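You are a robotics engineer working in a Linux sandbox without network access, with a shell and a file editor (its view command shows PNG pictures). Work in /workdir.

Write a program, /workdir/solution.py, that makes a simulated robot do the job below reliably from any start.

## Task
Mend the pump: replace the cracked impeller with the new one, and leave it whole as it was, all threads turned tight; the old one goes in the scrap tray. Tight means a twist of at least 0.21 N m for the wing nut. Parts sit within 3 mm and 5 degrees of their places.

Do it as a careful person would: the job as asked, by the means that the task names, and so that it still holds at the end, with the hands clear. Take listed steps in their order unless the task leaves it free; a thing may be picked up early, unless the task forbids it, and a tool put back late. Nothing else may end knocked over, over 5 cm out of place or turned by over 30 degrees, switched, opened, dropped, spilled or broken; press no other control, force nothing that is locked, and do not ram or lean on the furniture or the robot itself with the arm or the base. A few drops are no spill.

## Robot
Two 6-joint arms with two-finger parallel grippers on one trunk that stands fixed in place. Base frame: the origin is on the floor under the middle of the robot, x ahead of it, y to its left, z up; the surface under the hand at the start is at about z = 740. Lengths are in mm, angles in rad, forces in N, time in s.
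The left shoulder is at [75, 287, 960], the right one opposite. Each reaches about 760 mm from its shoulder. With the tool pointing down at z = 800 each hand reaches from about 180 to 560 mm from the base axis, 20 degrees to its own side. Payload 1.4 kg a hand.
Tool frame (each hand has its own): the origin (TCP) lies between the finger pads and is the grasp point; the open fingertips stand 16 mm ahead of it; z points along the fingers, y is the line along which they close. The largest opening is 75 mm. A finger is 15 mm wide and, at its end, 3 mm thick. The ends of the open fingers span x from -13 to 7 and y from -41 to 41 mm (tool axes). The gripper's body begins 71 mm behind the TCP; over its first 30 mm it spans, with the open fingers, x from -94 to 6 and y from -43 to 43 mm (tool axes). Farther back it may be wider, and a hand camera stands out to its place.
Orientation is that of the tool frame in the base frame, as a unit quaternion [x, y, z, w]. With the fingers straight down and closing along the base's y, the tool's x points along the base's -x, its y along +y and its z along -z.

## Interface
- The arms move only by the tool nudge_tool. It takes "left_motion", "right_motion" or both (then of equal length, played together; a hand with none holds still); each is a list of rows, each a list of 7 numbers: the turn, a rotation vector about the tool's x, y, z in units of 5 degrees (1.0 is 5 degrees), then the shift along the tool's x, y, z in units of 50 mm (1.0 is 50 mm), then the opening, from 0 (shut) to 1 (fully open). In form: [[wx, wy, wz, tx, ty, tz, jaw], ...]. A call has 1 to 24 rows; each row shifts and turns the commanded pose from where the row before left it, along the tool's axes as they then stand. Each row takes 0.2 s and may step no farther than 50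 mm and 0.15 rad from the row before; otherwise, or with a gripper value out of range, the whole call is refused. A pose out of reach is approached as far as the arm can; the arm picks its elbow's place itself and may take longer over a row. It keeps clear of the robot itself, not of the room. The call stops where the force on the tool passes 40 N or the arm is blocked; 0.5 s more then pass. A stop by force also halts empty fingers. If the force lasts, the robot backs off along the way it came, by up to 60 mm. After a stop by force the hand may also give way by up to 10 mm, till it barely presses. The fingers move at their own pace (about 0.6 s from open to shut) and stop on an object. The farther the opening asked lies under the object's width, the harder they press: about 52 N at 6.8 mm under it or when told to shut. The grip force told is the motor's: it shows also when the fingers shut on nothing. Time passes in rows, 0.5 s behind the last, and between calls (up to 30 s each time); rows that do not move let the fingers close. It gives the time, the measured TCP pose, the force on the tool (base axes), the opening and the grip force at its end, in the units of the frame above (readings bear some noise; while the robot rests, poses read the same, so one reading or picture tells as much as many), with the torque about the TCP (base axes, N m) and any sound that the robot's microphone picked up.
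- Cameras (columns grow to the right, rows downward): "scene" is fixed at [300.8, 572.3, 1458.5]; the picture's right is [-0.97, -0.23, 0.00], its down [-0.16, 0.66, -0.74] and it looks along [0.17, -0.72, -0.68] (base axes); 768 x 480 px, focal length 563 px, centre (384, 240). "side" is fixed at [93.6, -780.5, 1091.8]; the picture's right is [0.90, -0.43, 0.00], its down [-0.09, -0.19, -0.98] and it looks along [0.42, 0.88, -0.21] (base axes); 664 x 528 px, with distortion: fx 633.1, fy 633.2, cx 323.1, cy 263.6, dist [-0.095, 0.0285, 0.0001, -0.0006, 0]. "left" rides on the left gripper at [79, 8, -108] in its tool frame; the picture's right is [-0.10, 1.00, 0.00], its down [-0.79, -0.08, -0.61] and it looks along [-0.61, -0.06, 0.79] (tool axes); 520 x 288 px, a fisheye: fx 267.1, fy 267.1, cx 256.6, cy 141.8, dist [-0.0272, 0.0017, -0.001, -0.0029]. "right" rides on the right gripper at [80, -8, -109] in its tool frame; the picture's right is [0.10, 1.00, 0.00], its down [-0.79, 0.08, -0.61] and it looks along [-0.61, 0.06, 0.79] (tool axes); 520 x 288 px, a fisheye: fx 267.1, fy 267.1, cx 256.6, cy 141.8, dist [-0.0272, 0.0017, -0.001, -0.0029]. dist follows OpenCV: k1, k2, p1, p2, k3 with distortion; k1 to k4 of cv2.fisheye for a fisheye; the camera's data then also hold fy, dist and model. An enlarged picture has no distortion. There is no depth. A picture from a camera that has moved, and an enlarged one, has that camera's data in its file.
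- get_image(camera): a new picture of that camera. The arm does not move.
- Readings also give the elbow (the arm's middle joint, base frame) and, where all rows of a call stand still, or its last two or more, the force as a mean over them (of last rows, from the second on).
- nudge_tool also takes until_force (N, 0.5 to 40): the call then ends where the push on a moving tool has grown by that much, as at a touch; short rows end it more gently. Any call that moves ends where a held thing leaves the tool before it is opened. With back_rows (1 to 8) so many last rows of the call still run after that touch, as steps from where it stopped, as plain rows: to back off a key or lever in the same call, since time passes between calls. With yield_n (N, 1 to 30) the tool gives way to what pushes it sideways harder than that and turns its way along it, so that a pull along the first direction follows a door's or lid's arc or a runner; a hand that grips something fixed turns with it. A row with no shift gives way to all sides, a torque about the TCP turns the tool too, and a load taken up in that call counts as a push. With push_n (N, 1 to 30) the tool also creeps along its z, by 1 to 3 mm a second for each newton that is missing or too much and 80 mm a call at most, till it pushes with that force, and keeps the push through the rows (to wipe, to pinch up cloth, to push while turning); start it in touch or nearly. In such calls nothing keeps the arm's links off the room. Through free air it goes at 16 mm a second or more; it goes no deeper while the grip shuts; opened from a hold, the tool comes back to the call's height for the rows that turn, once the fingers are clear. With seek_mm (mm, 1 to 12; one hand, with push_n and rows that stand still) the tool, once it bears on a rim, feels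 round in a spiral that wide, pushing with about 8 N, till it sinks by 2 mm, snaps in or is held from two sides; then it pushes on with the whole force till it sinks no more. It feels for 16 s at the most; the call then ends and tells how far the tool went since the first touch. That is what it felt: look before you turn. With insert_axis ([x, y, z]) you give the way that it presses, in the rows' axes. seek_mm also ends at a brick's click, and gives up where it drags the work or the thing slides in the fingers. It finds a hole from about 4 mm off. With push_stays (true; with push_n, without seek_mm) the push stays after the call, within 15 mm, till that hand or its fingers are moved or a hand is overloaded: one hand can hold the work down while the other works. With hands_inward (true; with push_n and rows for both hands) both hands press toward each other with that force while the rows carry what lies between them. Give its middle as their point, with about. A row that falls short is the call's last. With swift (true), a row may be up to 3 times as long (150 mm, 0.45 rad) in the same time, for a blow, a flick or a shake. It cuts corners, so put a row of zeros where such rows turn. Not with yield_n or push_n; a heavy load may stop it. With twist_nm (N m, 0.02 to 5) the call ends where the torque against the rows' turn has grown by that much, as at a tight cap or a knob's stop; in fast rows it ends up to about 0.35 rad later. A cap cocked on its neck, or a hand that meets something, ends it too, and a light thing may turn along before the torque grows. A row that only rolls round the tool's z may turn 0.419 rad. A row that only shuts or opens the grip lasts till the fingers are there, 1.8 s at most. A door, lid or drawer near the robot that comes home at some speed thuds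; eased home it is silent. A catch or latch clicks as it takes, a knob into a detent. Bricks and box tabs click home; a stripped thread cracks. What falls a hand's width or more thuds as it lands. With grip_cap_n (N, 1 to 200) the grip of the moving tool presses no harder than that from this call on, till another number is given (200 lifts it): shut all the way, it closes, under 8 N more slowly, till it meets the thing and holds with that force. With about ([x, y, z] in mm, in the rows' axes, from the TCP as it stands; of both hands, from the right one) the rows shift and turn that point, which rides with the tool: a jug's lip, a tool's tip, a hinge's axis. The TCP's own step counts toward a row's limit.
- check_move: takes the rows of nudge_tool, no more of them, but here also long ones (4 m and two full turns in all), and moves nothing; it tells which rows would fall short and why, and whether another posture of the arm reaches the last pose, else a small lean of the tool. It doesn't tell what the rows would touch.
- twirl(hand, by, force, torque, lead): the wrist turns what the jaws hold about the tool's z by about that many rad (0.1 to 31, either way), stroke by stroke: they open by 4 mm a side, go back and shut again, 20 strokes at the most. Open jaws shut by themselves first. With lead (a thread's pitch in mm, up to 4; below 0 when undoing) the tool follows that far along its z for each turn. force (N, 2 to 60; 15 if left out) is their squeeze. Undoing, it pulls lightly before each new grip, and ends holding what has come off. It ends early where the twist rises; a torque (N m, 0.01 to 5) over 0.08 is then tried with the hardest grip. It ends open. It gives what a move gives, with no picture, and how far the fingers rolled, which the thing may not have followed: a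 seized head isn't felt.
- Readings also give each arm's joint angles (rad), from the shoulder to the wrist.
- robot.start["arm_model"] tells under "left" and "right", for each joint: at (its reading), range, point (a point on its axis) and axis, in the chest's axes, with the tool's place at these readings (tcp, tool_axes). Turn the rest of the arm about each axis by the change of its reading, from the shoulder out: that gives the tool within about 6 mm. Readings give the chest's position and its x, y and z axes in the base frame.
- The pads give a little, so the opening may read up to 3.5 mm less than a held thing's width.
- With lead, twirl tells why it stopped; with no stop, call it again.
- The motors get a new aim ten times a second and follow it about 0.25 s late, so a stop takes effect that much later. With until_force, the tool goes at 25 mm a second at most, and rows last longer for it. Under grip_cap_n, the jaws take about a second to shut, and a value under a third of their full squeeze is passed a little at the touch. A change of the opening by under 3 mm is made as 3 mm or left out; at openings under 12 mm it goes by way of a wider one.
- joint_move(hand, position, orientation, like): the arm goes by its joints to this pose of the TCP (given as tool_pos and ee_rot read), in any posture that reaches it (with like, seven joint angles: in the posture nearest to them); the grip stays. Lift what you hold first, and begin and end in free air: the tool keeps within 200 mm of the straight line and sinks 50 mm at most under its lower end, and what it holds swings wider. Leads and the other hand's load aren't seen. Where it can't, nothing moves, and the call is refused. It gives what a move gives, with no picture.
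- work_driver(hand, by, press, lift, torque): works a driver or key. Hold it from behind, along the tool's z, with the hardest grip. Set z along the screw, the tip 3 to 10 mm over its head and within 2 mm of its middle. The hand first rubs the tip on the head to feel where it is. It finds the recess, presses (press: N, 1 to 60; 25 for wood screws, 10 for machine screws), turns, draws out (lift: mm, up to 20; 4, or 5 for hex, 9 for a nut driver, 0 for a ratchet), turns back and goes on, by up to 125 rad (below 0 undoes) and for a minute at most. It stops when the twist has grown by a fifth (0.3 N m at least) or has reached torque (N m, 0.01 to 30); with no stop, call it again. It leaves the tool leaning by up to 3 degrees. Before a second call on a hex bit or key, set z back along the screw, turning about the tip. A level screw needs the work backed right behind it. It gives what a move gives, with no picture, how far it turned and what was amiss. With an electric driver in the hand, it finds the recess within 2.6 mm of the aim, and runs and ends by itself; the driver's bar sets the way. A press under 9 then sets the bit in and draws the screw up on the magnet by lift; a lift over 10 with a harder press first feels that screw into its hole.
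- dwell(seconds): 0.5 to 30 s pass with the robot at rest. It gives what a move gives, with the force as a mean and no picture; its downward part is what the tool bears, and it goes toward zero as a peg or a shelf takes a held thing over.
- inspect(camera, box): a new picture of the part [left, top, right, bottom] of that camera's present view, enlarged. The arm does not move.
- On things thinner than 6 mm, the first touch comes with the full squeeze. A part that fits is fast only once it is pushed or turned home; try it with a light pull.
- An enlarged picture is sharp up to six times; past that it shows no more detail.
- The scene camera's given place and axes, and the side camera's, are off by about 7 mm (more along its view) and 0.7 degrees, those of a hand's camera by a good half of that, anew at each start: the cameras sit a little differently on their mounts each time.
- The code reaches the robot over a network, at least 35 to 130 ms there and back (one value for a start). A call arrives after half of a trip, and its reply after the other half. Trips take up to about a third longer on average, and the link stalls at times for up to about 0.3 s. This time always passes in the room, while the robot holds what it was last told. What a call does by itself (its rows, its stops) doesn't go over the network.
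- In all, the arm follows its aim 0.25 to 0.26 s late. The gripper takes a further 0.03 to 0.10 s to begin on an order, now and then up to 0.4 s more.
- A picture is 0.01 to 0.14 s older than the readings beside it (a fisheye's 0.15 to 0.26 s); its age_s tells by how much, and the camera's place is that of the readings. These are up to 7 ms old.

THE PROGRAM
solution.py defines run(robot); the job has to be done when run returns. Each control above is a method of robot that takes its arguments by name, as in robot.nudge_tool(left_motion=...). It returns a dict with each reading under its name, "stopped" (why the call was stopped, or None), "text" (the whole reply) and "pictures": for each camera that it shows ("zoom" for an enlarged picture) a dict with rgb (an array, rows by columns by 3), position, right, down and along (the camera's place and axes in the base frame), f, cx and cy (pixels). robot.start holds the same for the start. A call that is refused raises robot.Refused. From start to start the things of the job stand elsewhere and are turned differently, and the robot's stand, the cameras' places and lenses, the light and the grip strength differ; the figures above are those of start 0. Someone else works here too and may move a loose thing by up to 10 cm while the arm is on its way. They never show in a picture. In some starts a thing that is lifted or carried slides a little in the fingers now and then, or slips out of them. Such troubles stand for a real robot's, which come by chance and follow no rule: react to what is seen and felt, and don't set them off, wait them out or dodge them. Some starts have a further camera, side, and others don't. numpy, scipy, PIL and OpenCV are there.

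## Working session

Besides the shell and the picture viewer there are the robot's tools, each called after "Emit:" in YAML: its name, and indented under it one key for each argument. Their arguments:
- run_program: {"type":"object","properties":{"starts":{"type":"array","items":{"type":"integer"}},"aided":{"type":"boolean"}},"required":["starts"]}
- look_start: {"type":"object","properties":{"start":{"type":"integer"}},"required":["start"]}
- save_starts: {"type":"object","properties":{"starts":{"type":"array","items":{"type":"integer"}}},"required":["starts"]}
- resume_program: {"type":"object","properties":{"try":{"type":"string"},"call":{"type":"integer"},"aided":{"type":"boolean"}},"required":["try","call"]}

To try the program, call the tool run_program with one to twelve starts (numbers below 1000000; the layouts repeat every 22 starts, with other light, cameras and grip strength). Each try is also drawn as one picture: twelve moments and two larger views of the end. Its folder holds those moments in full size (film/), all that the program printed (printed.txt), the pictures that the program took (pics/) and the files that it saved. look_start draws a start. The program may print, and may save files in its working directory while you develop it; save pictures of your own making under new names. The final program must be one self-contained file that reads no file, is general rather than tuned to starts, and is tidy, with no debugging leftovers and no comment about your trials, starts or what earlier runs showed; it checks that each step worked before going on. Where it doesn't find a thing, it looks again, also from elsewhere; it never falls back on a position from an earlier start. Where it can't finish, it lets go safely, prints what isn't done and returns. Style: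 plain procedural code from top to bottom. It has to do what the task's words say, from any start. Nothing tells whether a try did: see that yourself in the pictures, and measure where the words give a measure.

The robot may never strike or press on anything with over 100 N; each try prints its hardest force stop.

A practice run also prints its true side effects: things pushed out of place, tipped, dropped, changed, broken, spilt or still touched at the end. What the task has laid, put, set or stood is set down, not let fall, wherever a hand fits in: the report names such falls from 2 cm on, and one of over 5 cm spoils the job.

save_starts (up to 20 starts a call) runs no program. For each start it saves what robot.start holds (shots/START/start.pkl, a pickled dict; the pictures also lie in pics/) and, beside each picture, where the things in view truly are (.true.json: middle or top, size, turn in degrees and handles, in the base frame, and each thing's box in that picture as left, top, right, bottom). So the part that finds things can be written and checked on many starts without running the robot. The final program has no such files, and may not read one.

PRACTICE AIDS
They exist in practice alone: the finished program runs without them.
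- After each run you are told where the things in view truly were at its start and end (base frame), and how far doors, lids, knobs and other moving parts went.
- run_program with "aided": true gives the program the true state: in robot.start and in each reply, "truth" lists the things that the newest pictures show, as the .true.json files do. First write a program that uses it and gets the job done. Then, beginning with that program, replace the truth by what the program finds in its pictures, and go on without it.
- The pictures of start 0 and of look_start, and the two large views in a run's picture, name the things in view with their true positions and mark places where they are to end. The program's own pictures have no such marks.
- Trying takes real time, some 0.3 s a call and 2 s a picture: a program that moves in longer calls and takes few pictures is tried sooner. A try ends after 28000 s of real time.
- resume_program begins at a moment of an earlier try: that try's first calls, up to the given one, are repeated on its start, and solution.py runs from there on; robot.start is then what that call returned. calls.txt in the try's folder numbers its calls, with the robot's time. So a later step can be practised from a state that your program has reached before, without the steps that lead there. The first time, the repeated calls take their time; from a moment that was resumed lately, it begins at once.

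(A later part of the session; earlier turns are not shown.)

```bash
cd /workdir; mkdir -p dev v; cat > dev/common.py <<'E'
import pickle,json,glob,numpy as np,cv2
def load(s):
    d=pickle.load(open(f'/workdir/shots/{s}/start.pkl','rb'))
    T={}
    for f in glob.glob(f'/workdir/shots/{s}/pics/*.true.json'):
        for t in json.load(open(f))['things']:
            if 'centre' in t:
                T.setdefault(t['name'],[])
                if not any(u['centre']==t['centre'] for u in T[t['name']]): T[t['name']].append(t)
    return d,T
def sheet(ims,cols,path,scale=1):
    h=max(i.shape[0] for i in ims); w=max(i.shape[1] for i in ims)
    rows=(len(ims)+cols-1)//cols
    S=np.zeros((rows*h,cols*w,3),np.uint8)
    for k,i in enumerate(ims):
        if i.ndim==2: i=np.dstack([i]*3)
        S[k//cols*h:k//cols*h+i.shape[0],k%cols*w:k%cols*w+i.shape[1]]=i
    if scale!=1: S=cv2.resize(S,None,fx=scale,fy=scale,interpolation=cv2.INTER_AREA if scale<1 else cv2.INTER_CUBIC)
    cv2.imwrite(path,S[...,::-1])
E
python3 -c "
import sys; sys.path.insert(0,'dev')
from common import *
ims=[]
for s in range(26):
    d,T=load(s)
    print(s,list(d['pictures']),T['pump body'][0]['centre'],T['pump body'][0]['yaw'],T['new impeller'][0]['centre'],T['new impeller'][0]['yaw'],T['scrap tray'][0]['centre'],[ (t['centre'],t['yaw']) for t in T['wing nut']],d['pictures']['scene']['position'], [k for k in T if k not in ('pump body','new impeller','scrap tray','wing nut','pump cover','pump work board')])
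    im=d['pictures']['scene']['rgb'].copy(); cv2.putText(im,str(s),(10,40),0,1.3,(255,255,0),3); ims.append(im)
sheet(ims[:12],3,'v/a.png',0.8); sheet(ims[12:24],3,'v/b.png',0.8)
"
```

```text
0 ['scene', 'right', 'left', 'side'] [455.0, -50.0, 801.0] -90.0 [436.0, 197.0, 774.0] -101.0 [525.0, -280.0, 764.0] [([455.0, 8.0, 846.0], -90.0), ([455.0, -108.0, 846.0], -90.0)] [ 300.8  572.3 1458.5] []
1 ['scene', 'right', 'left', 'side'] [405.0, 50.0, 801.0] -90.0 [388.0, 210.0, 774.0] -165.0 [475.0, -180.0, 764.0] [([405.0, 108.0, 846.0], -90.0), ([405.0, -8.0, 846.0], -90.0)] [ 296.1  596.6 1481.9] []
2 ['scene', 'right', 'left', 'side'] [455.0, -100.0, 801.0] -90.0 [462.0, 127.0, 774.0] -135.0 [525.0, -330.0, 764.0] [([455.0, -42.0, 846.0], -90.0), ([455.0, -158.0, 846.0], -90.0)] [ 540.9  415.6 1553.8] []
3 ['scene', 'right', 'left', 'side'] [405.0, -100.0, 801.0] -90.0 [359.0, 81.0, 774.0] 114.0 [475.0, -330.0, 764.0] [([405.0, -42.0, 846.0], -90.0), ([405.0, -158.0, 846.0], -90.0)] [1299.7  -48.  1619.1] ['pump leaflet']
4 ['scene', 'right', 'left', 'side'] [405.0, -100.0, 801.0] -90.0 [376.0, 54.0, 774.0] 112.0 [475.0, -330.0, 764.0] [([405.0, -42.0, 846.0], -90.0), ([405.0, -158.0, 846.0], -90.0)] [ 975.1 -140.3 1567.7] ['pump leaflet']
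5 ['scene', 'right', 'left', 'side'] [405.0, -50.0, 801.0] -90.0 [385.0, 151.0, 774.0] 132.0 [475.0, -280.0, 764.0] [([405.0, 8.0, 846.0], -90.0), ([405.0, -108.0, 846.0], -90.0)] [ 217.9 -757.  1350.7] []
6 ['scene', 'right', 'left', 'side'] [405.0, -50.0, 801.0] -90.0 [416.0, 107.0, 774.0] 175.0 [475.0, -280.0, 764.0] [([405.0, 8.0, 846.0], -90.0), ([405.0, -108.0, 846.0], -90.0)] [1214.8  116.5 1874.9] ['pump leaflet']
7 ['scene', 'right', 'left', 'side'] [405.0, -50.0, 801.0] -90.0 [447.0, 199.0, 774.0] -63.0 [475.0, -280.0, 764.0] [([405.0, 8.0, 846.0], -90.0), ([405.0, -108.0, 846.0], -90.0)] [1301.3  207.2 1795.1] []
8 ['scene', 'right', 'left', 'side'] [405.0, 50.0, 801.0] -90.0 [361.0, 237.0, 774.0] -141.0 [475.0, -180.0, 764.0] [([405.0, 108.0, 846.0], -90.0), ([405.0, -8.0, 846.0], -90.0)] [ 965.2  204.4 1453.3] []
9 ['scene', 'right', 'left', 'side'] [455.0, 0.0, 801.0] -90.0 [482.0, 141.0, 774.0] -107.0 [525.0, -230.0, 764.0] [([455.0, 58.0, 846.0], -90.0), ([455.0, -58.0, 846.0], -90.0)] [ 131.5 -520.4 1508.8] []
10 ['scene', 'right', 'left', 'side'] [405.0, -100.0, 801.0] -90.0 [376.0, 70.0, 774.0] 35.0 [475.0, -330.0, 764.0] [([405.0, -42.0, 846.0], -90.0), ([405.0, -158.0, 846.0], -90.0)] [ 806.5   49.5 1588.2] []
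11 ['scene', 'right', 'left', 'side'] [455.0, 0.0, 801.0] -90.0 [398.0, 177.0, 774.0] -143.0 [525.0, -230.0, 764.0] [([455.0, 58.0, 846.0], -90.0), ([455.0, -58.0, 846.0], -90.0)] [ 409.9  660.4 1383.2] []
12 ['scene', 'right', 'left', 'side'] [455.0, -50.0, 801.0] -90.0 [436.0, 183.0, 774.0] -125.0 [525.0, -280.0, 764.0] [([455.0, 8.0, 846.0], -90.0), ([455.0, -108.0, 846.0], -90.0)] [ 195.8  585.3 1387.1] []
13 ['scene', 'right', 'left', 'side'] [405.0, 50.0, 801.0] -90.0 [381.0, 194.0, 774.0] 148.0 [475.0, -180.0, 764.0] [([405.0, 108.0, 846.0], -90.0), ([405.0, -8.0, 846.0], -90.0)] [ 948.2  222.  1457.4] []
14 ['scene', 'right', 'left', 'side'] [505.0, 100.0, 801.0] -90.0 [491.0, 291.0, 774.0] -116.0 [575.0, -130.0, 764.0] [([505.0, 158.0, 846.0], -90.0), ([505.0, 42.0, 846.0], -90.0)] [ 393.2 -597.6 1415.5] []
15 ['scene', 'right', 'left', 'side'] [455.0, -100.0, 801.0] -90.0 [419.0, 34.0, 774.0] 81.0 [525.0, -330.0, 764.0] [([455.0, -42.0, 846.0], -90.0), ([455.0, -158.0, 846.0], -90.0)] [ 970.6   45.5 1621.5] []
16 ['scene', 'right', 'left', 'side'] [405.0, -50.0, 801.0] -90.0 [407.0, 134.0, 774.0] 178.0 [475.0, -280.0, 764.0] [([405.0, 8.0, 846.0], -90.0), ([405.0, -108.0, 846.0], -90.0)] [  95.1  507.4 1673.2] []
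17 ['scene', 'right', 'left', 'side'] [455.0, 0.0, 801.0] -90.0 [432.0, 250.0, 774.0] 43.0 [525.0, -230.0, 764.0] [([455.0, 58.0, 846.0], -90.0), ([455.0, -58.0, 846.0], -90.0)] [ 277.7  668.7 1413.4] []
18 ['scene', 'right', 'left', 'side'] [455.0, 0.0, 801.0] -90.0 [511.0, 269.0, 774.0] 45.0 [525.0, -230.0, 764.0] [([455.0, 58.0, 846.0], -90.0), ([455.0, -58.0, 846.0], -90.0)] [ 941.6 -115.9 1617.6] []
19 ['scene', 'right', 'left', 'side'] [405.0, 50.0, 801.0] -90.0 [410.0, 329.0, 774.0] 129.0 [475.0, -180.0, 764.0] [([405.0, 108.0, 846.0], -90.0), ([405.0, -8.0, 846.0], -90.0)] [  90.4 1011.8 1586.9] []
20 ['scene', 'right', 'left', 'side'] [455.0, 0.0, 801.0] -90.0 [438.0, 171.0, 774.0] -41.0 [525.0, -230.0, 764.0] [([455.0, 58.0, 846.0], -90.0), ([455.0, -58.0, 846.0], -90.0)] [ 307.7 -677.4 1378.9] []
21 ['scene', 'right', 'left', 'side'] [455.0, -100.0, 801.0] -90.0 [398.0, 93.0, 774.0] -139.0 [525.0, -330.0, 764.0] [([455.0, -42.0, 846.0], -90.0), ([455.0, -158.0, 846.0], -90.0)] [ 299.8  660.9 1828. ] []
22 ['scene', 'right', 'left', 'side'] [455.0, -50.0, 801.0] -90.0 [436.0, 197.0, 774.0] -101.0 [525.0, -280.0, 764.0] [([455.0, 8.0, 846.0], -90.0), ([455.0, -108.0, 846.0], -90.0)] [ -39.6 1091.5 1909.9] []
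23 ['scene', 'right', 'left', 'side'] [405.0, 50.0, 801.0] -90.0 [388.0, 210.0, 774.0] -165.0 [475.0, -180.0, 764.0] [([405.0, 108.0, 846.0], -90.0), ([405.0, -8.0, 846.0], -90.0)] [1331.   -10.7 1618.2] []
24 ['scene', 'right', 'left', 'side'] [455.0, -100.0, 801.0] -90.0 [462.0, 127.0, 774.0] -135.0 [525.0, -330.0, 764.0] [([455.0, -42.0, 846.0], -90.0), ([455.0, -158.0, 846.0], -90.0)] [ 206.8  467.1 1457. ] []
25 ['scene', 'right', 'left', 'side'] [405.0, -100.0, 801.0] -90.0 [359.0, 81.0, 774.0] 114.0 [475.0, -330.0, 764.0] [([405.0, -42.0, 846.0], -90.0), ([405.0, -158.0, 846.0], -90.0)] [ 841.3  102.4 1555.2] ['pump leaflet']
```

View /workdir/v/a.png

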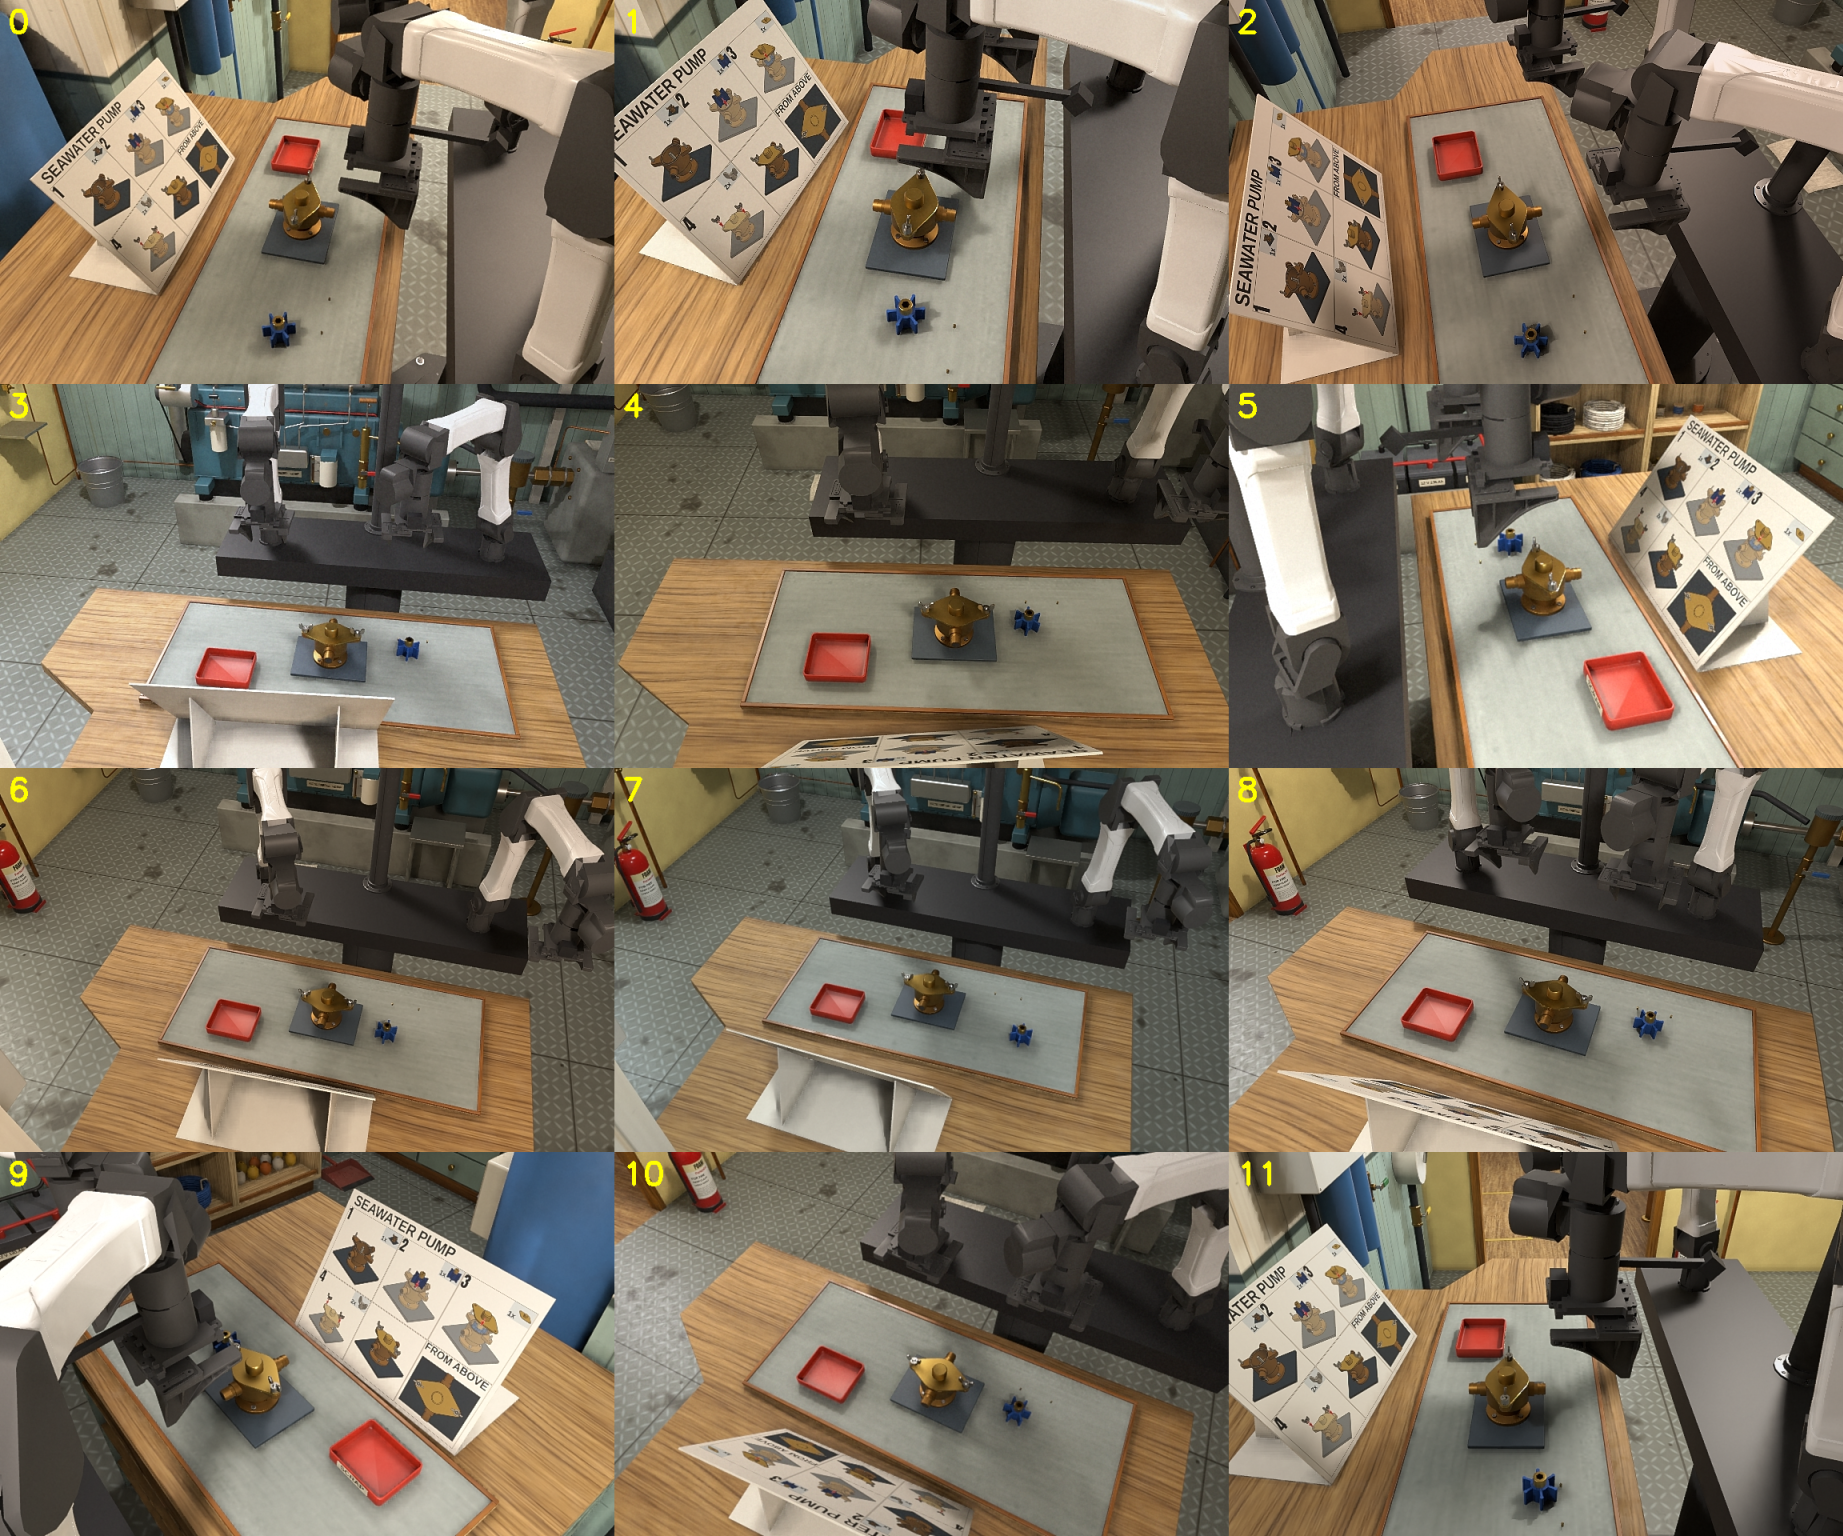

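View /workdir/v/b.png

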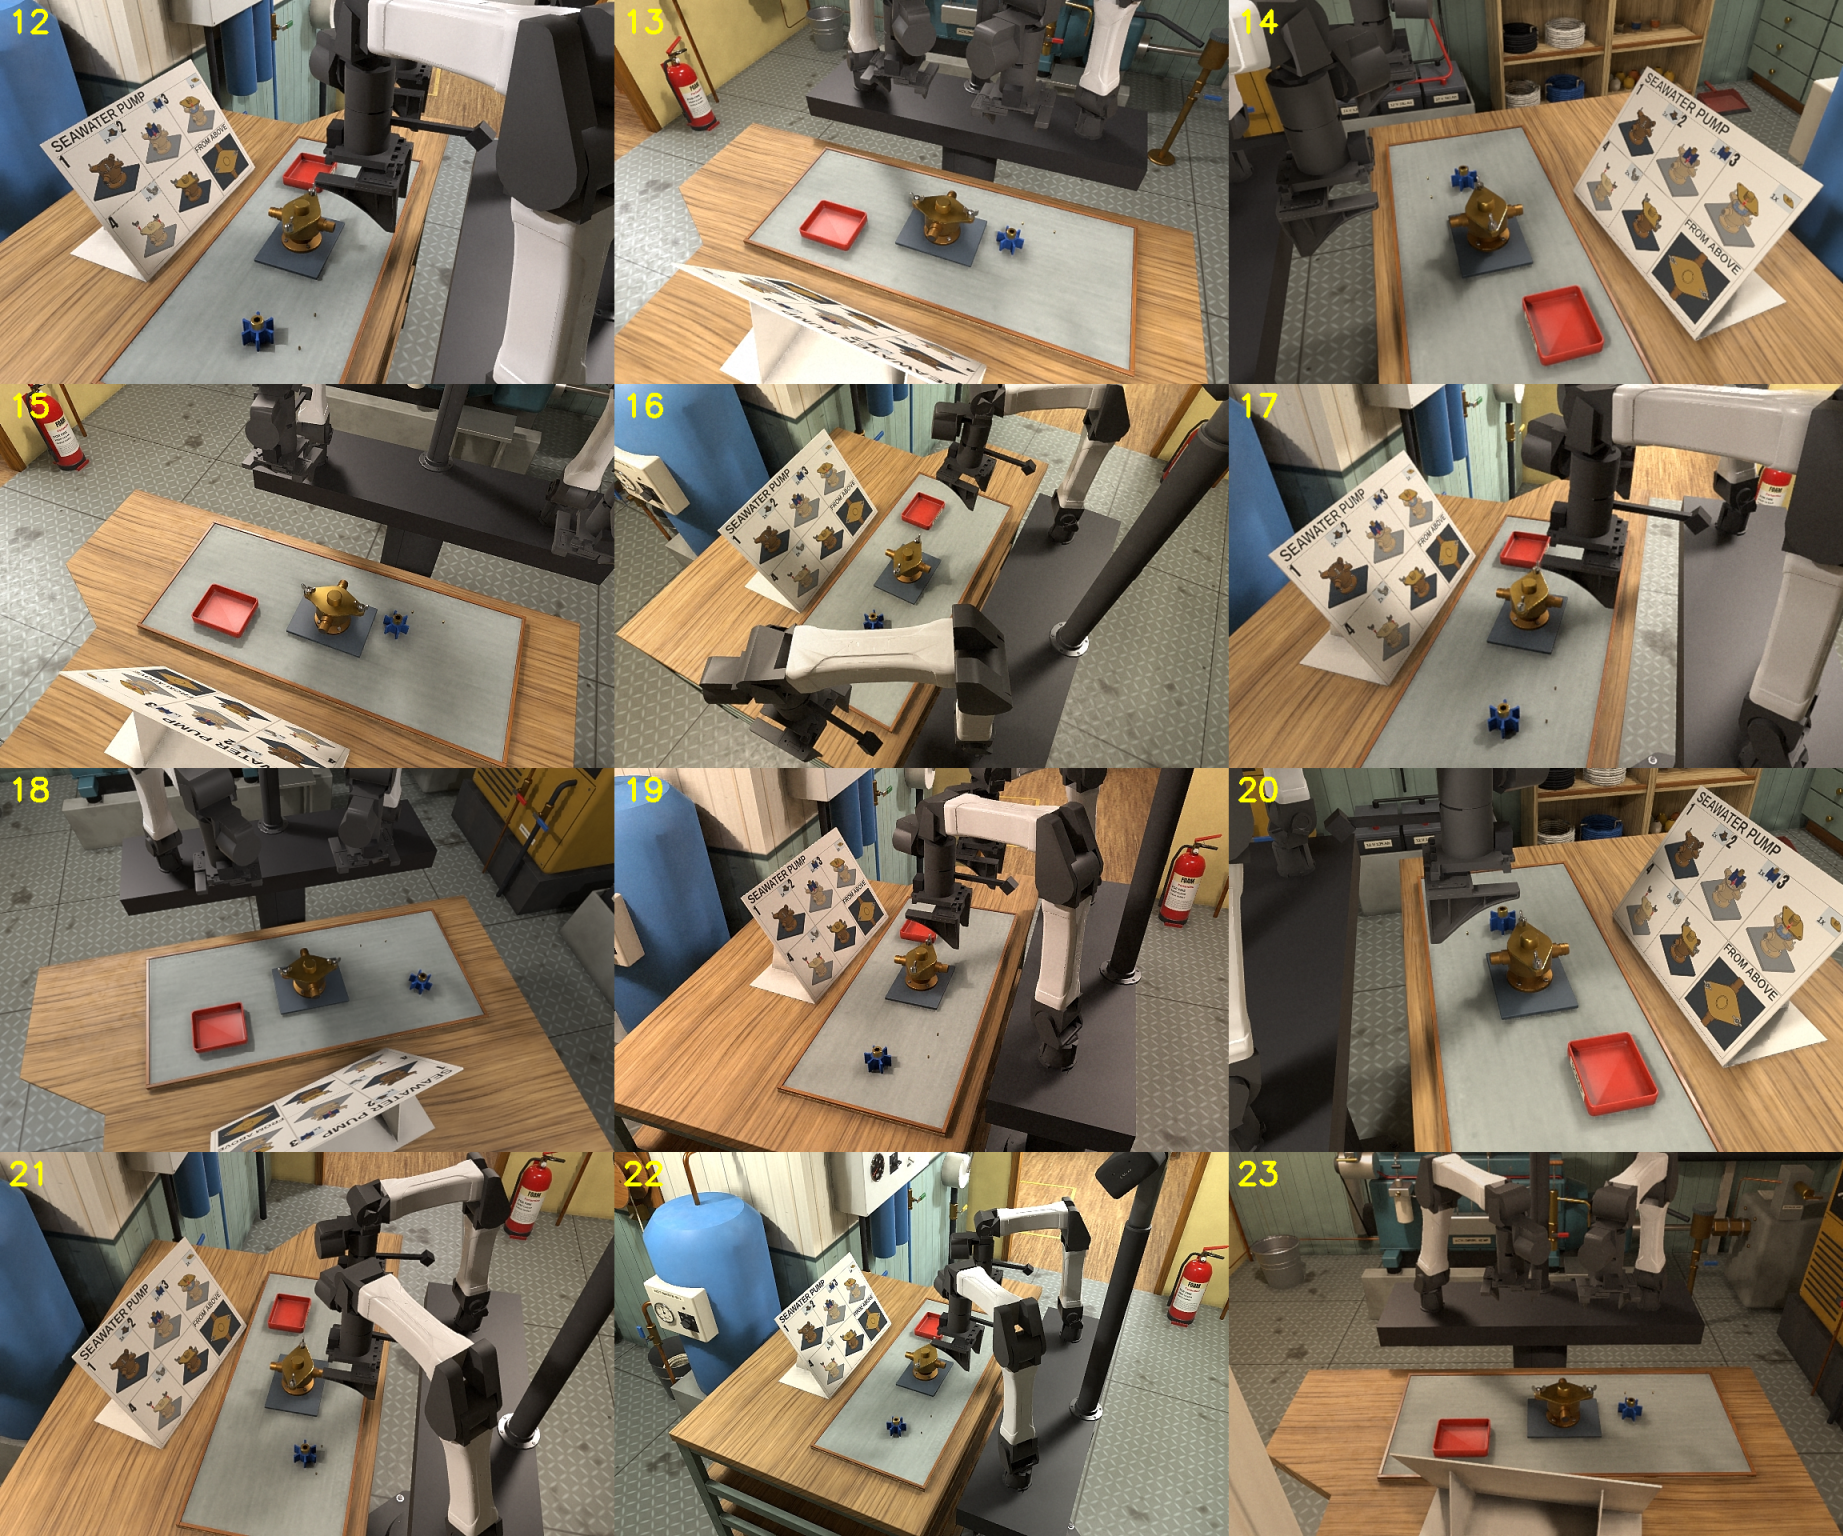

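```bash
cd /workdir; cat > solution.py <<'E'
import numpy as np, cv2
def run(robot):
    def z(cam, box):
        r = robot.inspect(camera=cam, box=box)
        p = r['pictures']['zoom']
        print(cam, box, {k:(v if k!='rgb' else v.shape) for k,v in p.items()})
        print(r['text'])
    z('scene',[320,205,440,335])
    z('scene',[310,360,430,450])
    z('side',[260,280,400,400])
    z('side',[410,170,664,410])
    z('side',[200,280,300,360])
    z('scene',[60,100,300,370])
E
```

```text
(no output)
```

Emit:
run_program:
  starts: [0]
  aided: true

```text
start 0: the program ran to its end; ended at 1 s after 6 calls; force stops 0; side effects: none; picture: runs/003_start0/film.png
truly, at the start (base frame, mm): new impeller middle [436.0, 197.0, 774.0], turned -101.0 degrees; pump cover middle [455.0, -50.0, 843.0], turned -90.0 degrees; wing nut middle [455.0, 8.0, 846.0], turned -90.0 degrees; wing nut middle [455.0, -108.0, 846.0], turned -90.0 degrees; scrap tray top [525.0, -280.0, 756.0], turned -90.0 degrees; pump body middle [455.0, -50.0, 801.0], turned -90.0 degrees; pump work board middle [455.0, -50.0, 750.0], turned -90.0 degrees; scrap tray middle [525.0, -280.0, 764.0], turned -90.0 degrees
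truly, at the end (base frame, mm): new impeller middle [436.0, 197.0, 774.0], turned -101.0 degrees; pump cover middle [455.0, -50.0, 843.0], turned -90.0 degrees; wing nut middle [455.0, 8.0, 846.0], turned -90.0 degrees; wing nut middle [455.0, -108.0, 846.0], turned -90.0 degrees; scrap tray top [525.0, -280.0, 756.0], turned -90.0 degrees; pump body middle [455.0, -50.0, 801.0], turned -90.0 degrees; pump work board middle [455.0, -50.0, 750.0], turned -90.0 degrees; scrap tray middle [525.0, -280.0, 764.0], turned -90.0 degrees
scene [320, 205, 440, 335] {'position': array([ 300.8,  572.3, 1458.5]), 'right': array([-0.9731, -0.2304,  0.    ]), 'down': array([-0.156 ,  0.6588, -0.7359]), 'along': array([ 0.1696, -0.7161, -0.6771]), 'f': 2078.7, 'cx': 398.8, 'cy': 129.2, 'age_s': 0.047, 'rgb': (480, 768, 3)}
3.69 times; it has an f, cx and cy of its own
scene [310, 360, 430, 450] {'position': array([ 300.8,  572.3, 1458.5]), 'right': array([-0.9731, -0.2304,  0.    ]), 'down': array([-0.156 ,  0.6588, -0.7359]), 'along': array([ 0.1696, -0.7161, -0.6771]), 'f': 3002.6, 'cx': 458.7, 'cy': -640.0, 'age_s': 0.09, 'rgb': (480, 768, 3)}
5.33 times; it has an f, cx and cy of its own
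side [260, 280, 400, 400] {'position': array([  93.6, -780.5, 1091.8]), 'right': array([ 0.9039, -0.4277,  0.    ]), 'down': array([-0.0904, -0.1911, -0.9774]), 'along': array([ 0.4181,  0.8835, -0.2114]), 'f': 2743.2, 'cx': 301.7, 'cy': -71.1, 'age_s': 0.079, 'rgb': (524, 664, 3)}
4.33 times; it has an f, cx and cy of its own
side [410, 170, 664, 410] {'position': array([  93.6, -780.5, 1091.8]), 'right': array([ 0.9039, -0.4277,  0.    ]), 'down': array([-0.0904, -0.1911, -0.9774]), 'along': array([ 0.4181,  0.8835, -0.2114]), 'f': 1338.9, 'cx': -90.0, 'cy': 203.8, 'age_s': 0.056, 'rgb': (524, 664, 3)}
2.11 times; it has an f, cx and cy of its own
side [200, 280, 300, 360] {'position': array([  93.6, -780.5, 1091.8]), 'right': array([ 0.9039, -0.4277,  0.    ]), 'down': array([-0.0904, -0.1911, -0.9774]), 'along': array([ 0.4181,  0.8835, -0.2114]), 'f': 4114.8, 'cx': 809.2, 'cy': -106.5, 'age_s': 0.043, 'rgb': (524, 664, 3)}
6.50 times; it has an f, cx and cy of its own
scene [60, 100, 300, 370] {'position': array([ 300.8,  572.3, 1458.5]), 'right': array([-0.9731, -0.2304,  0.    ]), 'down': array([-0.156 ,  0.6588, -0.7359]), 'along': array([ 0.1696, -0.7161, -0.6771]), 'f': 1000.9, 'cx': 682.7, 'cy': 248.9, 'age_s': 0.065, 'rgb': (480, 768, 3)}
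1.78 times; it has an f, cx and cy of its own
```

```bash
cd /workdir; ls -R runs/003_start0 | head -50; cat runs/003_start0/calls.txt; python3 -c "
import sys; sys.path.insert(0,'dev')
from common import *
fs=sorted(glob.glob('runs/003_start0/pics/*zoom*.png'))
sheet([cv2.imread(f)[...,::-1] for f in fs],2,'v/a.png')
"
```

```text
runs/003_start0:
calls.txt
film
film.png
pics
printed.txt
solution.py

runs/003_start0/film:
00_0s.png
01_0s.png
02_0s.png
03_0s.png
04_0s.png
05_0s.png
06_1s.png
07_1s.png
08_1s.png
09_1s.png
10_1s.png
11_1s.png

runs/003_start0/pics:
000_left.json
000_left.png
000_right.json
000_right.png
000_scene.json
000_scene.png
000_side.json
000_side.png
001_zoom.json
001_zoom.png
002_zoom.json
002_zoom.png
003_zoom.json
003_zoom.png
004_zoom.json
004_zoom.png
005_zoom.json
005_zoom.png
006_zoom.json
006_zoom.png
1 0.1 s inspect
2 0.2 s inspect
3 0.3 s inspect
4 0.4 s inspect
5 0.5 s inspect
6 0.6 s inspect
```

View /workdir/v/a.png

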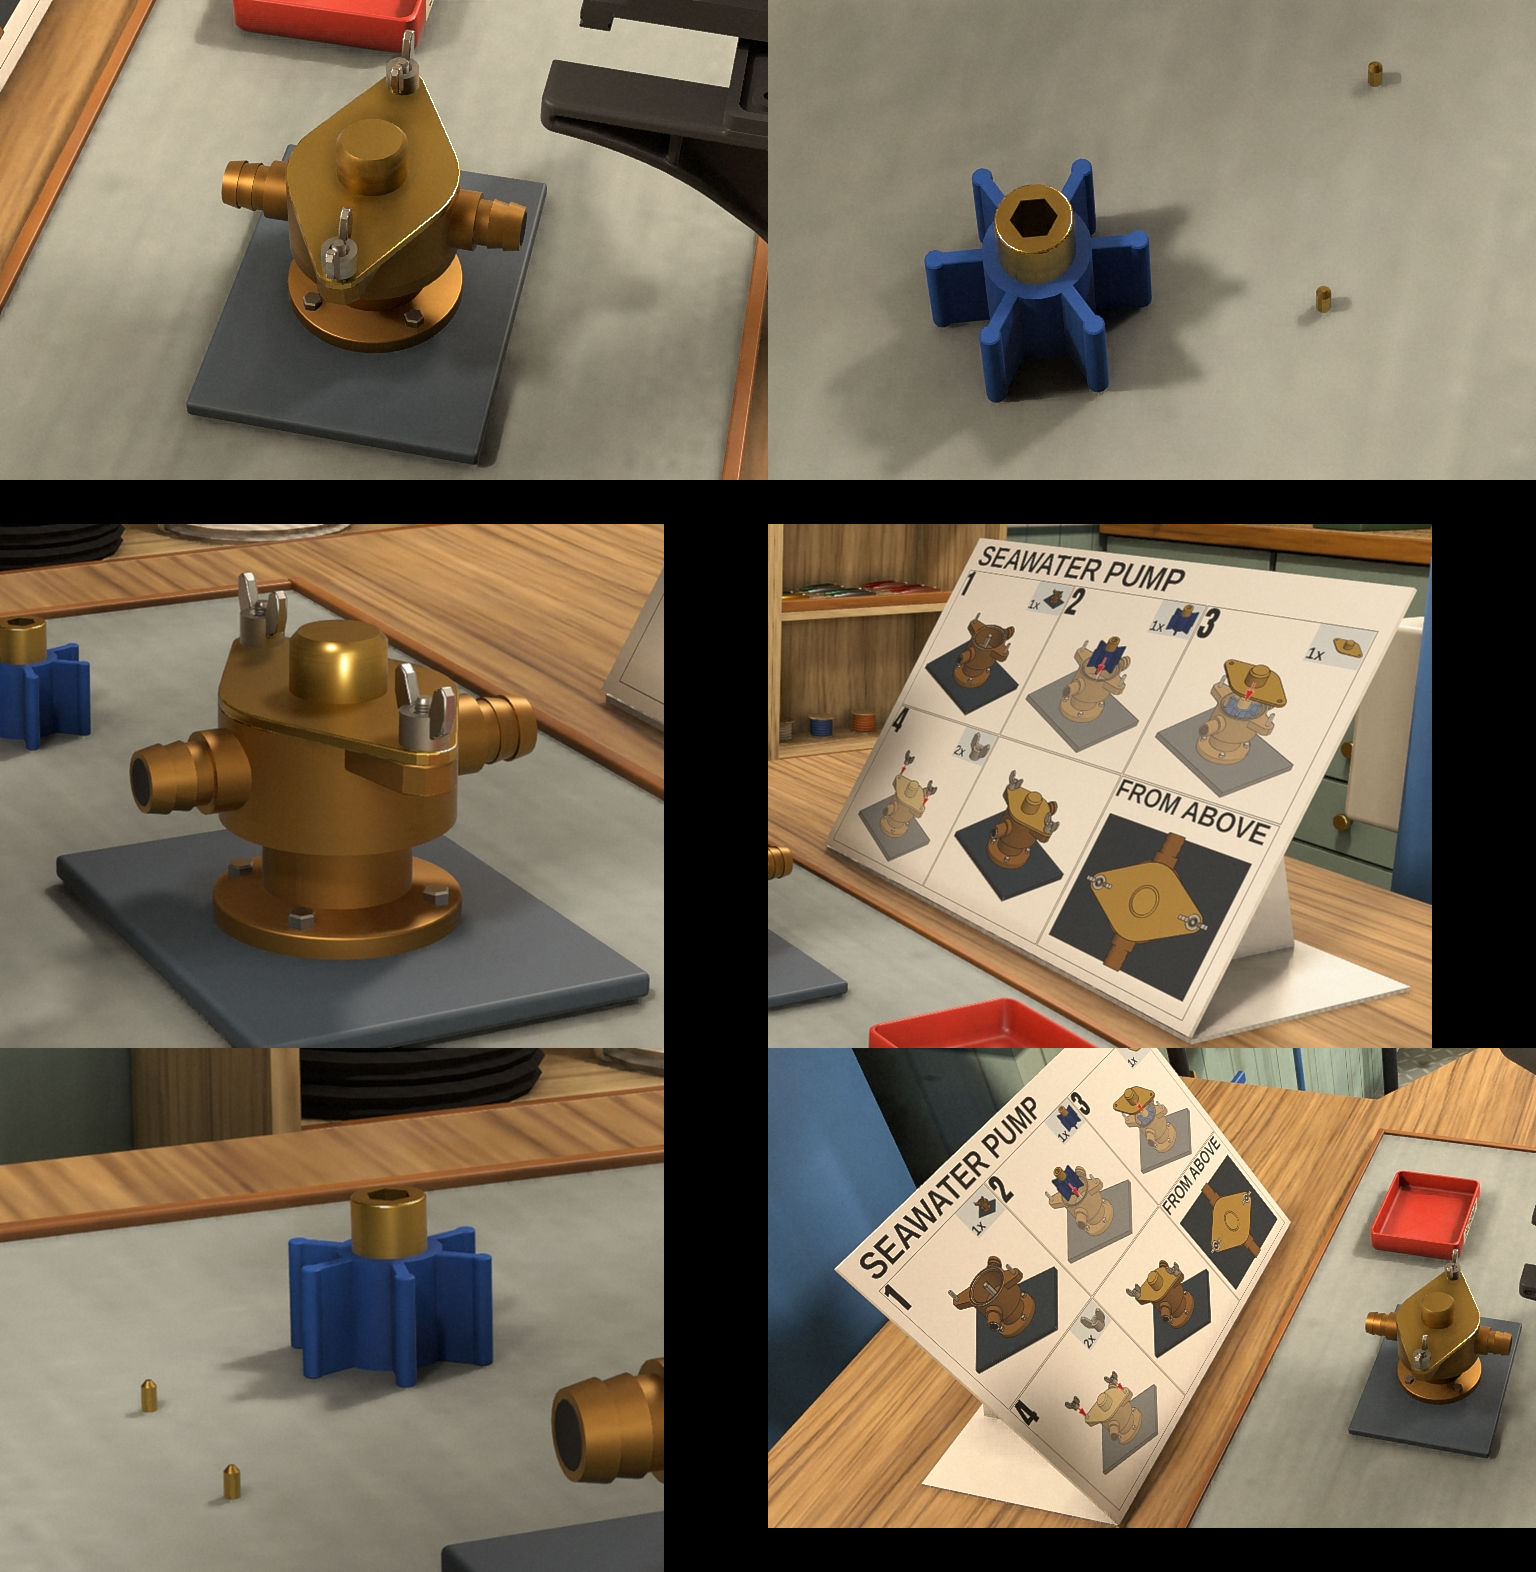

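```bash
cd /workdir; cat > solution.py <<'E'
import numpy as np, cv2, pickle, os, time
from scipy.spatial.transform import Rotation as Rot
np.set_printoptions(precision=2,suppress=True,linewidth=200)
DOWN=np.diag([-1.,1,-1])
def run(robot):
    print(os.getcwd(), os.path.exists('/workdir/dev/common.py'), dir(robot))
    st={'r':robot.start}
    def pose(h):
        r=st['r']; return np.array(r[h+'_tool_pos']),Rot.from_quat(r[h+'_ee_rot']).as_matrix()
    def rows(p0,R0,p1,R1,jaw,step=30):
        w=Rot.from_matrix(R0.T@R1).as_rotvec()
        n=int(max(1,np.ceil(np.linalg.norm(p1-p0)/step),np.ceil(np.linalg.norm(w)/0.14)))
        out=[];R=R0
        for i in range(n):
            out.append([*(np.degrees(w/n)/5),*(R.T@(p1-p0)/n/50),jaw]); R=R@Rot.from_rotvec(w/n).as_matrix()
        return [[float(x) for x in r] for r in out]
    def nud(h,rw,**k):
        t=time.time()
        r=robot.nudge_tool(**{h+'_motion':rw},**k); st['r']=r
        p,R=pose(h)
        print('t',r['time'],p,np.degrees(Rot.from_matrix(R@DOWN.T).as_rotvec()),r[h+'_contact_force'],r[h+'_wrist_torque'],r[h+'_finger_gap'],r['stopped'],list(r['pictures']),round(time.time()-t,2))
        return r
    h='right'
    r=nud(h,rows(*pose(h),np.array([400,-108,930.]),DOWN,1)); print(r['text']); print(list(r))
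    for i in range(3): nud(h,[[0,0,0,0,0,0,1]])
    for i in range(6): nud(h,[[0,0,0,-1/50,0,0,1]])
    for i in range(6): nud(h,[[0,0,0,1/50,0,0,1]])
    for i in range(6): nud(h,[[0,0,0,0,1/50,0,1]])
    for i in range(6): nud(h,[[0,0,0,0,0,-1/50,1]])
    for i in range(6): nud(h,[[0,0,0,0,0,1/50,1]])
    r=nud(h,rows(*pose(h),np.array([455,-108,890.]),DOWN,1))
    for j in (1,0.3,0):
        nud(h,[[0,0,0,0,0,0,j]]*3)
        r=robot.get_image(camera=h)
        r=robot.inspect(camera=h,box=[130,60,390,204]); print(r['text'],list(r))
    print(robot.check_move(right_motion=[[0,0,18,0,0,0,1]])['text'])
E
```

```text
(no output)
```

Emit:
run_program:
  starts: [0]
  aided: true

```text
start 0: the program ran to its end; ended at 35 s after 45 calls; force stops 0; side effects: none; picture: runs/004_start0/film.png
truly, at the start (base frame, mm): new impeller middle [436.0, 197.0, 774.0], turned -101.0 degrees; pump cover middle [455.0, -50.0, 843.0], turned -90.0 degrees; wing nut middle [455.0, 8.0, 846.0], turned -90.0 degrees; wing nut middle [455.0, -108.0, 846.0], turned -90.0 degrees; scrap tray top [525.0, -280.0, 756.0], turned -90.0 degrees; pump body middle [455.0, -50.0, 801.0], turned -90.0 degrees; pump work board middle [455.0, -50.0, 750.0], turned -90.0 degrees; scrap tray middle [525.0, -280.0, 764.0], turned -90.0 degrees
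truly, at the end (base frame, mm): new impeller middle [436.0, 197.0, 774.0], turned -101.0 degrees; pump cover middle [455.0, -50.0, 843.0], turned -90.0 degrees; wing nut middle [455.0, 8.0, 846.0], turned -90.0 degrees; wing nut middle [455.0, -108.0, 846.0], turned -90.0 degrees; scrap tray top [525.0, -280.0, 756.0], turned -90.0 degrees; pump body middle [455.0, -50.0, 801.0], turned -90.0 degrees; pump work board middle [455.0, -50.0, 750.0], turned -90.0 degrees; scrap tray middle [525.0, -280.0, 764.0], turned -90.0 degrees; pump leaflet middle [779.0, -47.0, 873.0], turned -90.0 degrees; lamp work board middle [450.0, -50.0, 516.0], turned -90.0 degrees
[] 0.64
t 16.2 [ 399.6 -106.2  928.1] [0.11 0.46 0.23] [-0.3, -0.6, 0.3] [0.04, 0.02, 0.01] 74.9 None [] 0.62
t 17.0 [ 399.2 -105.5  927.9] [0.11 0.46 0.23] [-1.4, -1.6, -0.6] [0.01, 0.01, 0.0] 74.9 None [] 0.87
t 17.8 [ 398.7 -104.6  928.1] [0.11 0.46 0.34] [-1.0, -1.6, 0.3] [0.02, 0.02, 0.05] 74.9 None [] 0.59
t 18.6 [ 399.  -104.3  928.4] [0.23 0.46 0.34] [-2.7, -2.3, -1.8] [0.02, 0.01, 0.02] 74.9 None [] 0.56
t 19.4 [ 399.  -103.8  928.7] [0.23 0.46 0.34] [-0.9, -2.0, -1.2] [0.04, 0.02, 0.06] 74.9 None [] 0.63
t 20.2 [ 399.  -103.3  929.1] [0.23 0.46 0.34] [-1.6, -1.1, -1.8] [0.03, 0.01, 0.06] 74.9 None [] 0.61
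t 21.0 [ 399.2 -102.1  930.8] [0.34 0.23 0.34] [-2.0, -1.4, -0.5] [0.03, 0.03, 0.01] 74.9 None [] 0.61
t 21.8 [ 399.7 -102.   932.9] [0.34 0.11 0.34] [-4.6, -2.3, -2.2] [0.05, -0.08, 0.02] 74.9 None [] 0.62
t 22.6 [ 399.8 -102.1  933.1] [0.34 0.11 0.34] [-1.8, -2.5, -1.4] [0.05, -0.05, 0.01] 74.9 None [] 0.84
t 23.4 [ 399.3 -102.1  933.6] [0.34 0.11 0.34] [-2.4, -0.8, -1.5] [0.02, 0.0, 0.01] 74.9 None [] 0.65
t 24.4 [ 399.8 -101.7  933.8] [0.34 0.   0.34] [0.7, 0.9, 0.0] [0.0, -0.02, 0.0] 74.9 None [] 0.79
t 25.2 [ 399.7 -101.9  933.7] [0.34 0.   0.34] [-1.1, -1.1, -1.7] [0.03, -0.05, 0.01] 74.9 None [] 0.62
t 26.0 [ 399.8 -101.7  933.7] [0.34 0.   0.34] [-0.8, -1.2, -0.4] [0.05, -0.03, 0.05] 74.9 None [] 0.66
t 26.8 [ 400.4 -101.6  933.9] [ 0.34 -0.11  0.34] [1.1, 0.0, 0.9] [0.03, 0.0, 0.0] 74.9 None [] 0.61
t 27.6 [ 400.3 -101.7  933.5] [0.34 0.   0.34] [1.9, -0.6, 0.7] [0.0, 0.06, 0.05] 74.9 None [] 0.66
t 28.4 [ 399.1 -102.1  931.4] [0.34 0.23 0.34] [1.9, 0.7, 1.0] [0.01, 0.0, 0.05] 74.9 None [] 0.87
t 29.6 [ 454.2 -105.1  893.3] [ 0.46 -0.57 -0.46] [-8.5, -1.8, -1.5] [0.06, -0.06, -0.04] 74.9 None [] 0.98
t 30.8 [ 454.7 -105.2  893.4] [ 0.57 -0.69 -0.46] [-3.8, -1.4, 0.0] [0.08, -0.01, -0.01] 74.9 None [] 0.92
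1.75 times; it has an f, cx and cy of its own ['stopped', 'text', '1.75 times; it has an f, cx and cy of its own', 'truth', 'pictures']
t 32.6 [ 453.5 -107.   892.3] [ 0.   -0.34 -0.34] [-4.7, -2.0, -2.1] [0.06, 0.0, 0.03] 22.2 None [] 1.15
1.75 times; it has an f, cx and cy of its own ['stopped', 'text', '1.75 times; it has an f, cx and cy of its own', 'truth', 'pictures']
t 34.2 [ 453.6 -107.   892.3] [ 0.   -0.34 -0.34] [-3.7, -1.7, -1.2] [0.05, -0.02, -0.02] 0.0 None [] 1.06
1.75 times; it has an f, cx and cy of its own ['stopped', 'text', '1.75 times; it has an f, cx and cy of its own', 'truth', 'pictures']
every row is in reach
```

```bash
cd /workdir; head -42 runs/004_start0/printed.txt | cut -c1-900; ls runs/004_start0/pics;  python3 -c "
import sys; sys.path.insert(0,'dev')
from common import *
fs=sorted(glob.glob('runs/004_start0/pics/*.png'))[4:]
sheet([cv2.imread(f)[...,::-1] for f in fs],2,'v/a.png',1.5)
"
```

```text
/workdir/runs/004_start0 True ['Refused', '__class__', '__copy__', '__deepcopy__', '__delattr__', '__dict__', '__dir__', '__doc__', '__eq__', '__firstlineno__', '__format__', '__ge__', '__getattr__', '__getattribute__', '__getstate__', '__gt__', '__hash__', '__init__', '__init_subclass__', '__le__', '__lt__', '__module__', '__ne__', '__new__', '__reduce__', '__reduce_ex__', '__repr__', '__setattr__', '__sizeof__', '__static_attributes__', '__str__', '__subclasshook__', '__weakref__', '_answer', '_n', 'start']
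t 1.8 [ 398.6 -111.1  932.5] [0.34 0.   0.23] [-7.0, -4.0, -1.9] [0.04, -0.01, 0.04] 74.9 None [] 1.53
time: 1.8
left_tool_pos: [259.3, 92.6, 1013.5]
left_ee_rot: [0.002, 1.0, 0.0, 0.007]
left_contact_force: [0.0, 1.1, 0.6]
left_wrist_torque: [-0.01, 0.01, -0.01]
left_finger_gap: 74.9
left_grip_force: 0.2
left_joint angles: [0.712, 0.18, 0.0, 1.492, 1.457, 1.581, 0.709]
left_elbow: [111.1, 256.1, 1220.1]
right_tool_pos: [398.6, -111.1, 932.5]
right_ee_rot: [-0.002, 1.0, 0.003, 0.0]
right_contact_force: [-7.0, -4.0, -1.9]
right_wrist_torque: [0.04, -0.01, 0.04]
right_finger_gap: 74.9
right_grip_force: 0.0
right_joint angles: [0.457, 0.621, 0.0, 1.197, 1.319, 1.564, 0.454]
right_elbow: [216.1, -222.9, 1174.9]
right joints allow a turn about the tool's z of: [1.571, -2.618]
chest position: [-0.1, -0.0, 959.8]
chest axes: [[1.0, 0.0, 0.0], [0.0, 1.0, 0.0], [0.0, 0.0, 1.0]]
['stopped', 'text', 'time', 'left_tool_pos', 'left_ee_rot', 'left_contact_force', 'left_wrist_torque', 'left_finger_gap', 'left_grip_force', 'left_joint angles', 'left_elbow', 'right_tool_pos', 'right_ee_rot', 'right_contact_force', 'right_wrist_torque', 'right_finger_gap', 'right_grip_force', 'right_joint angles', 'right_elbow', "right joints allow a turn about the tool's z of", 'chest position', 'chest axes', 'truth', 'pictures']
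t 2.6 [ 399.2 -110.8  932.1] [ 0.46 -0.11  0.23] [-3.7, -1.4, -0.8] [0.05, 0.0, 0.02] 74.9 None [] 0.67
t 3.4 [ 399.2 -110.7  932.1] [ 0.46 -0.11  0.23] [-3.0, -2.0, -0.6] [0.0, 0.02, 0.03] 74.9 None [] 0.67
t 4.2 [ 399.2 -110.7  932.1] [ 0.46 -0.11  0.23] [-3.1, -2.6, -0.5] [0.03, 0.01, 0.06] 74.9 None [] 0.64
t 5.0 [ 399.9 -110.4  932. ] [ 0.46 -0.23  0.23] [-4.2, -2.4, -1.4] [0.01, 0.02, 0.04] 74.9 None [] 0.66
t 5.8 [ 401.2 -109.9  931.6] [ 0.46 -0.23  0.23] [-7.2, -4.3, -2.6] [0.02, -0.04, 0.04] 74.9 None [] 0.9
t 6.6 [ 403.  -108.8  932.5] [ 0.57 -0.34  0.23] [-4.3, -1.3, -0.9] [0.08, -0.04, 0.03] 74.9 None [] 0.62
t 7.4 [ 403.3 -108.8  932.5] [ 0.57 -0.46  0.23] [-3.5, -1.9, -1.4] [0.04, -0.02, 0.03] 74.9 None [] 0.7
t 8.2 [ 405.  -108.6  932.4] [ 0.57 -0.46  0.23] [-5.1, -2.4, -1.1] [0.03, 0.0, 0.01] 74.9 None [] 0.64
t 9.0 [ 405.8 -107.8  932.3] [ 0.57 -0.46  0.23] [-3.9, -1.8, -0.6] [0.08, -0.01, 0.01] 74.9 None [] 0.6
t 9.8 [ 405.9 -108.2  932.6] [ 0.57 -0.46  0.11] [-1.1, -0.4, -0.4] [0.04, -0.07, -0.02] 74.9 None [] 0.68
t 10.6 [ 405.8 -107.5  932.5] [ 0.69 -0.46  0.23] [-1.6, -0.4, -0.3] [0.06, -0.03, 0.01] 74.9 None [] 0.7
t 11.4 [ 405.8 -107.3  932.5] [ 0.69 -0.46  0.23] [0.7, 0.6, 0.4] [0.07, -0.02, 0.01] 74.9 None [] 0.8
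t 12.2 [ 404.8 -107.6  931.5] [ 0.57 -0.34  0.23] [1.7, 2.3, 1.2] [0.02, 0.02, 0.03] 74.9 None [] 0.61
t 13.0 [ 403.  -107.7  930. ] [0.34 0.   0.23] [2.9, 1.1, 1.0] [0.05, 0.0, 0.02] 74.9 None [] 0.64
t 13.8 [ 400.9 -108.2  928. ] [0.23 0.46 0.23] [2.5, 1.3, 0.2] [0.01, 0.04, 0.06] 74.9 None [] 0.62
t 14.6 [ 400.  -107.5  927.9] [0.11 0.57 0.23] [0.8, -0.6, -0.5] [0.01, 0.05, 0.03] 74.9 None [] 0.61
t 15.4 [ 399.8 -106.8  928.3] [0.11 0.46 0.23] [0.3, 0.0, -0.5] [0.01, 0.03, 0.05] 74.9 None [] 0.64
t 16.2 [ 399.6 -106.2  928.1] [0.11 0.46 0.23] [-0.3, -0.6, 0.3] [0.04, 0.02, 0.01] 74.9 None [] 0.62
t 17.0 [ 399.2 -105.5  927.9] [0.11 0.46 0.23] [-1.4, -1.6, -0.6] [0.01, 0.01, 0.0] 74.9 None [] 0.87
000_left.json
000_left.png
000_right.json
000_right.png
000_scene.json
000_scene.png
000_side.json
000_side.png
042_right.json
042_right.png
043_zoom.json
043_zoom.png
046_right.json
046_right.png
047_zoom.json
047_zoom.png
049_right.json
049_right.png
050_zoom.json
050_zoom.png
```

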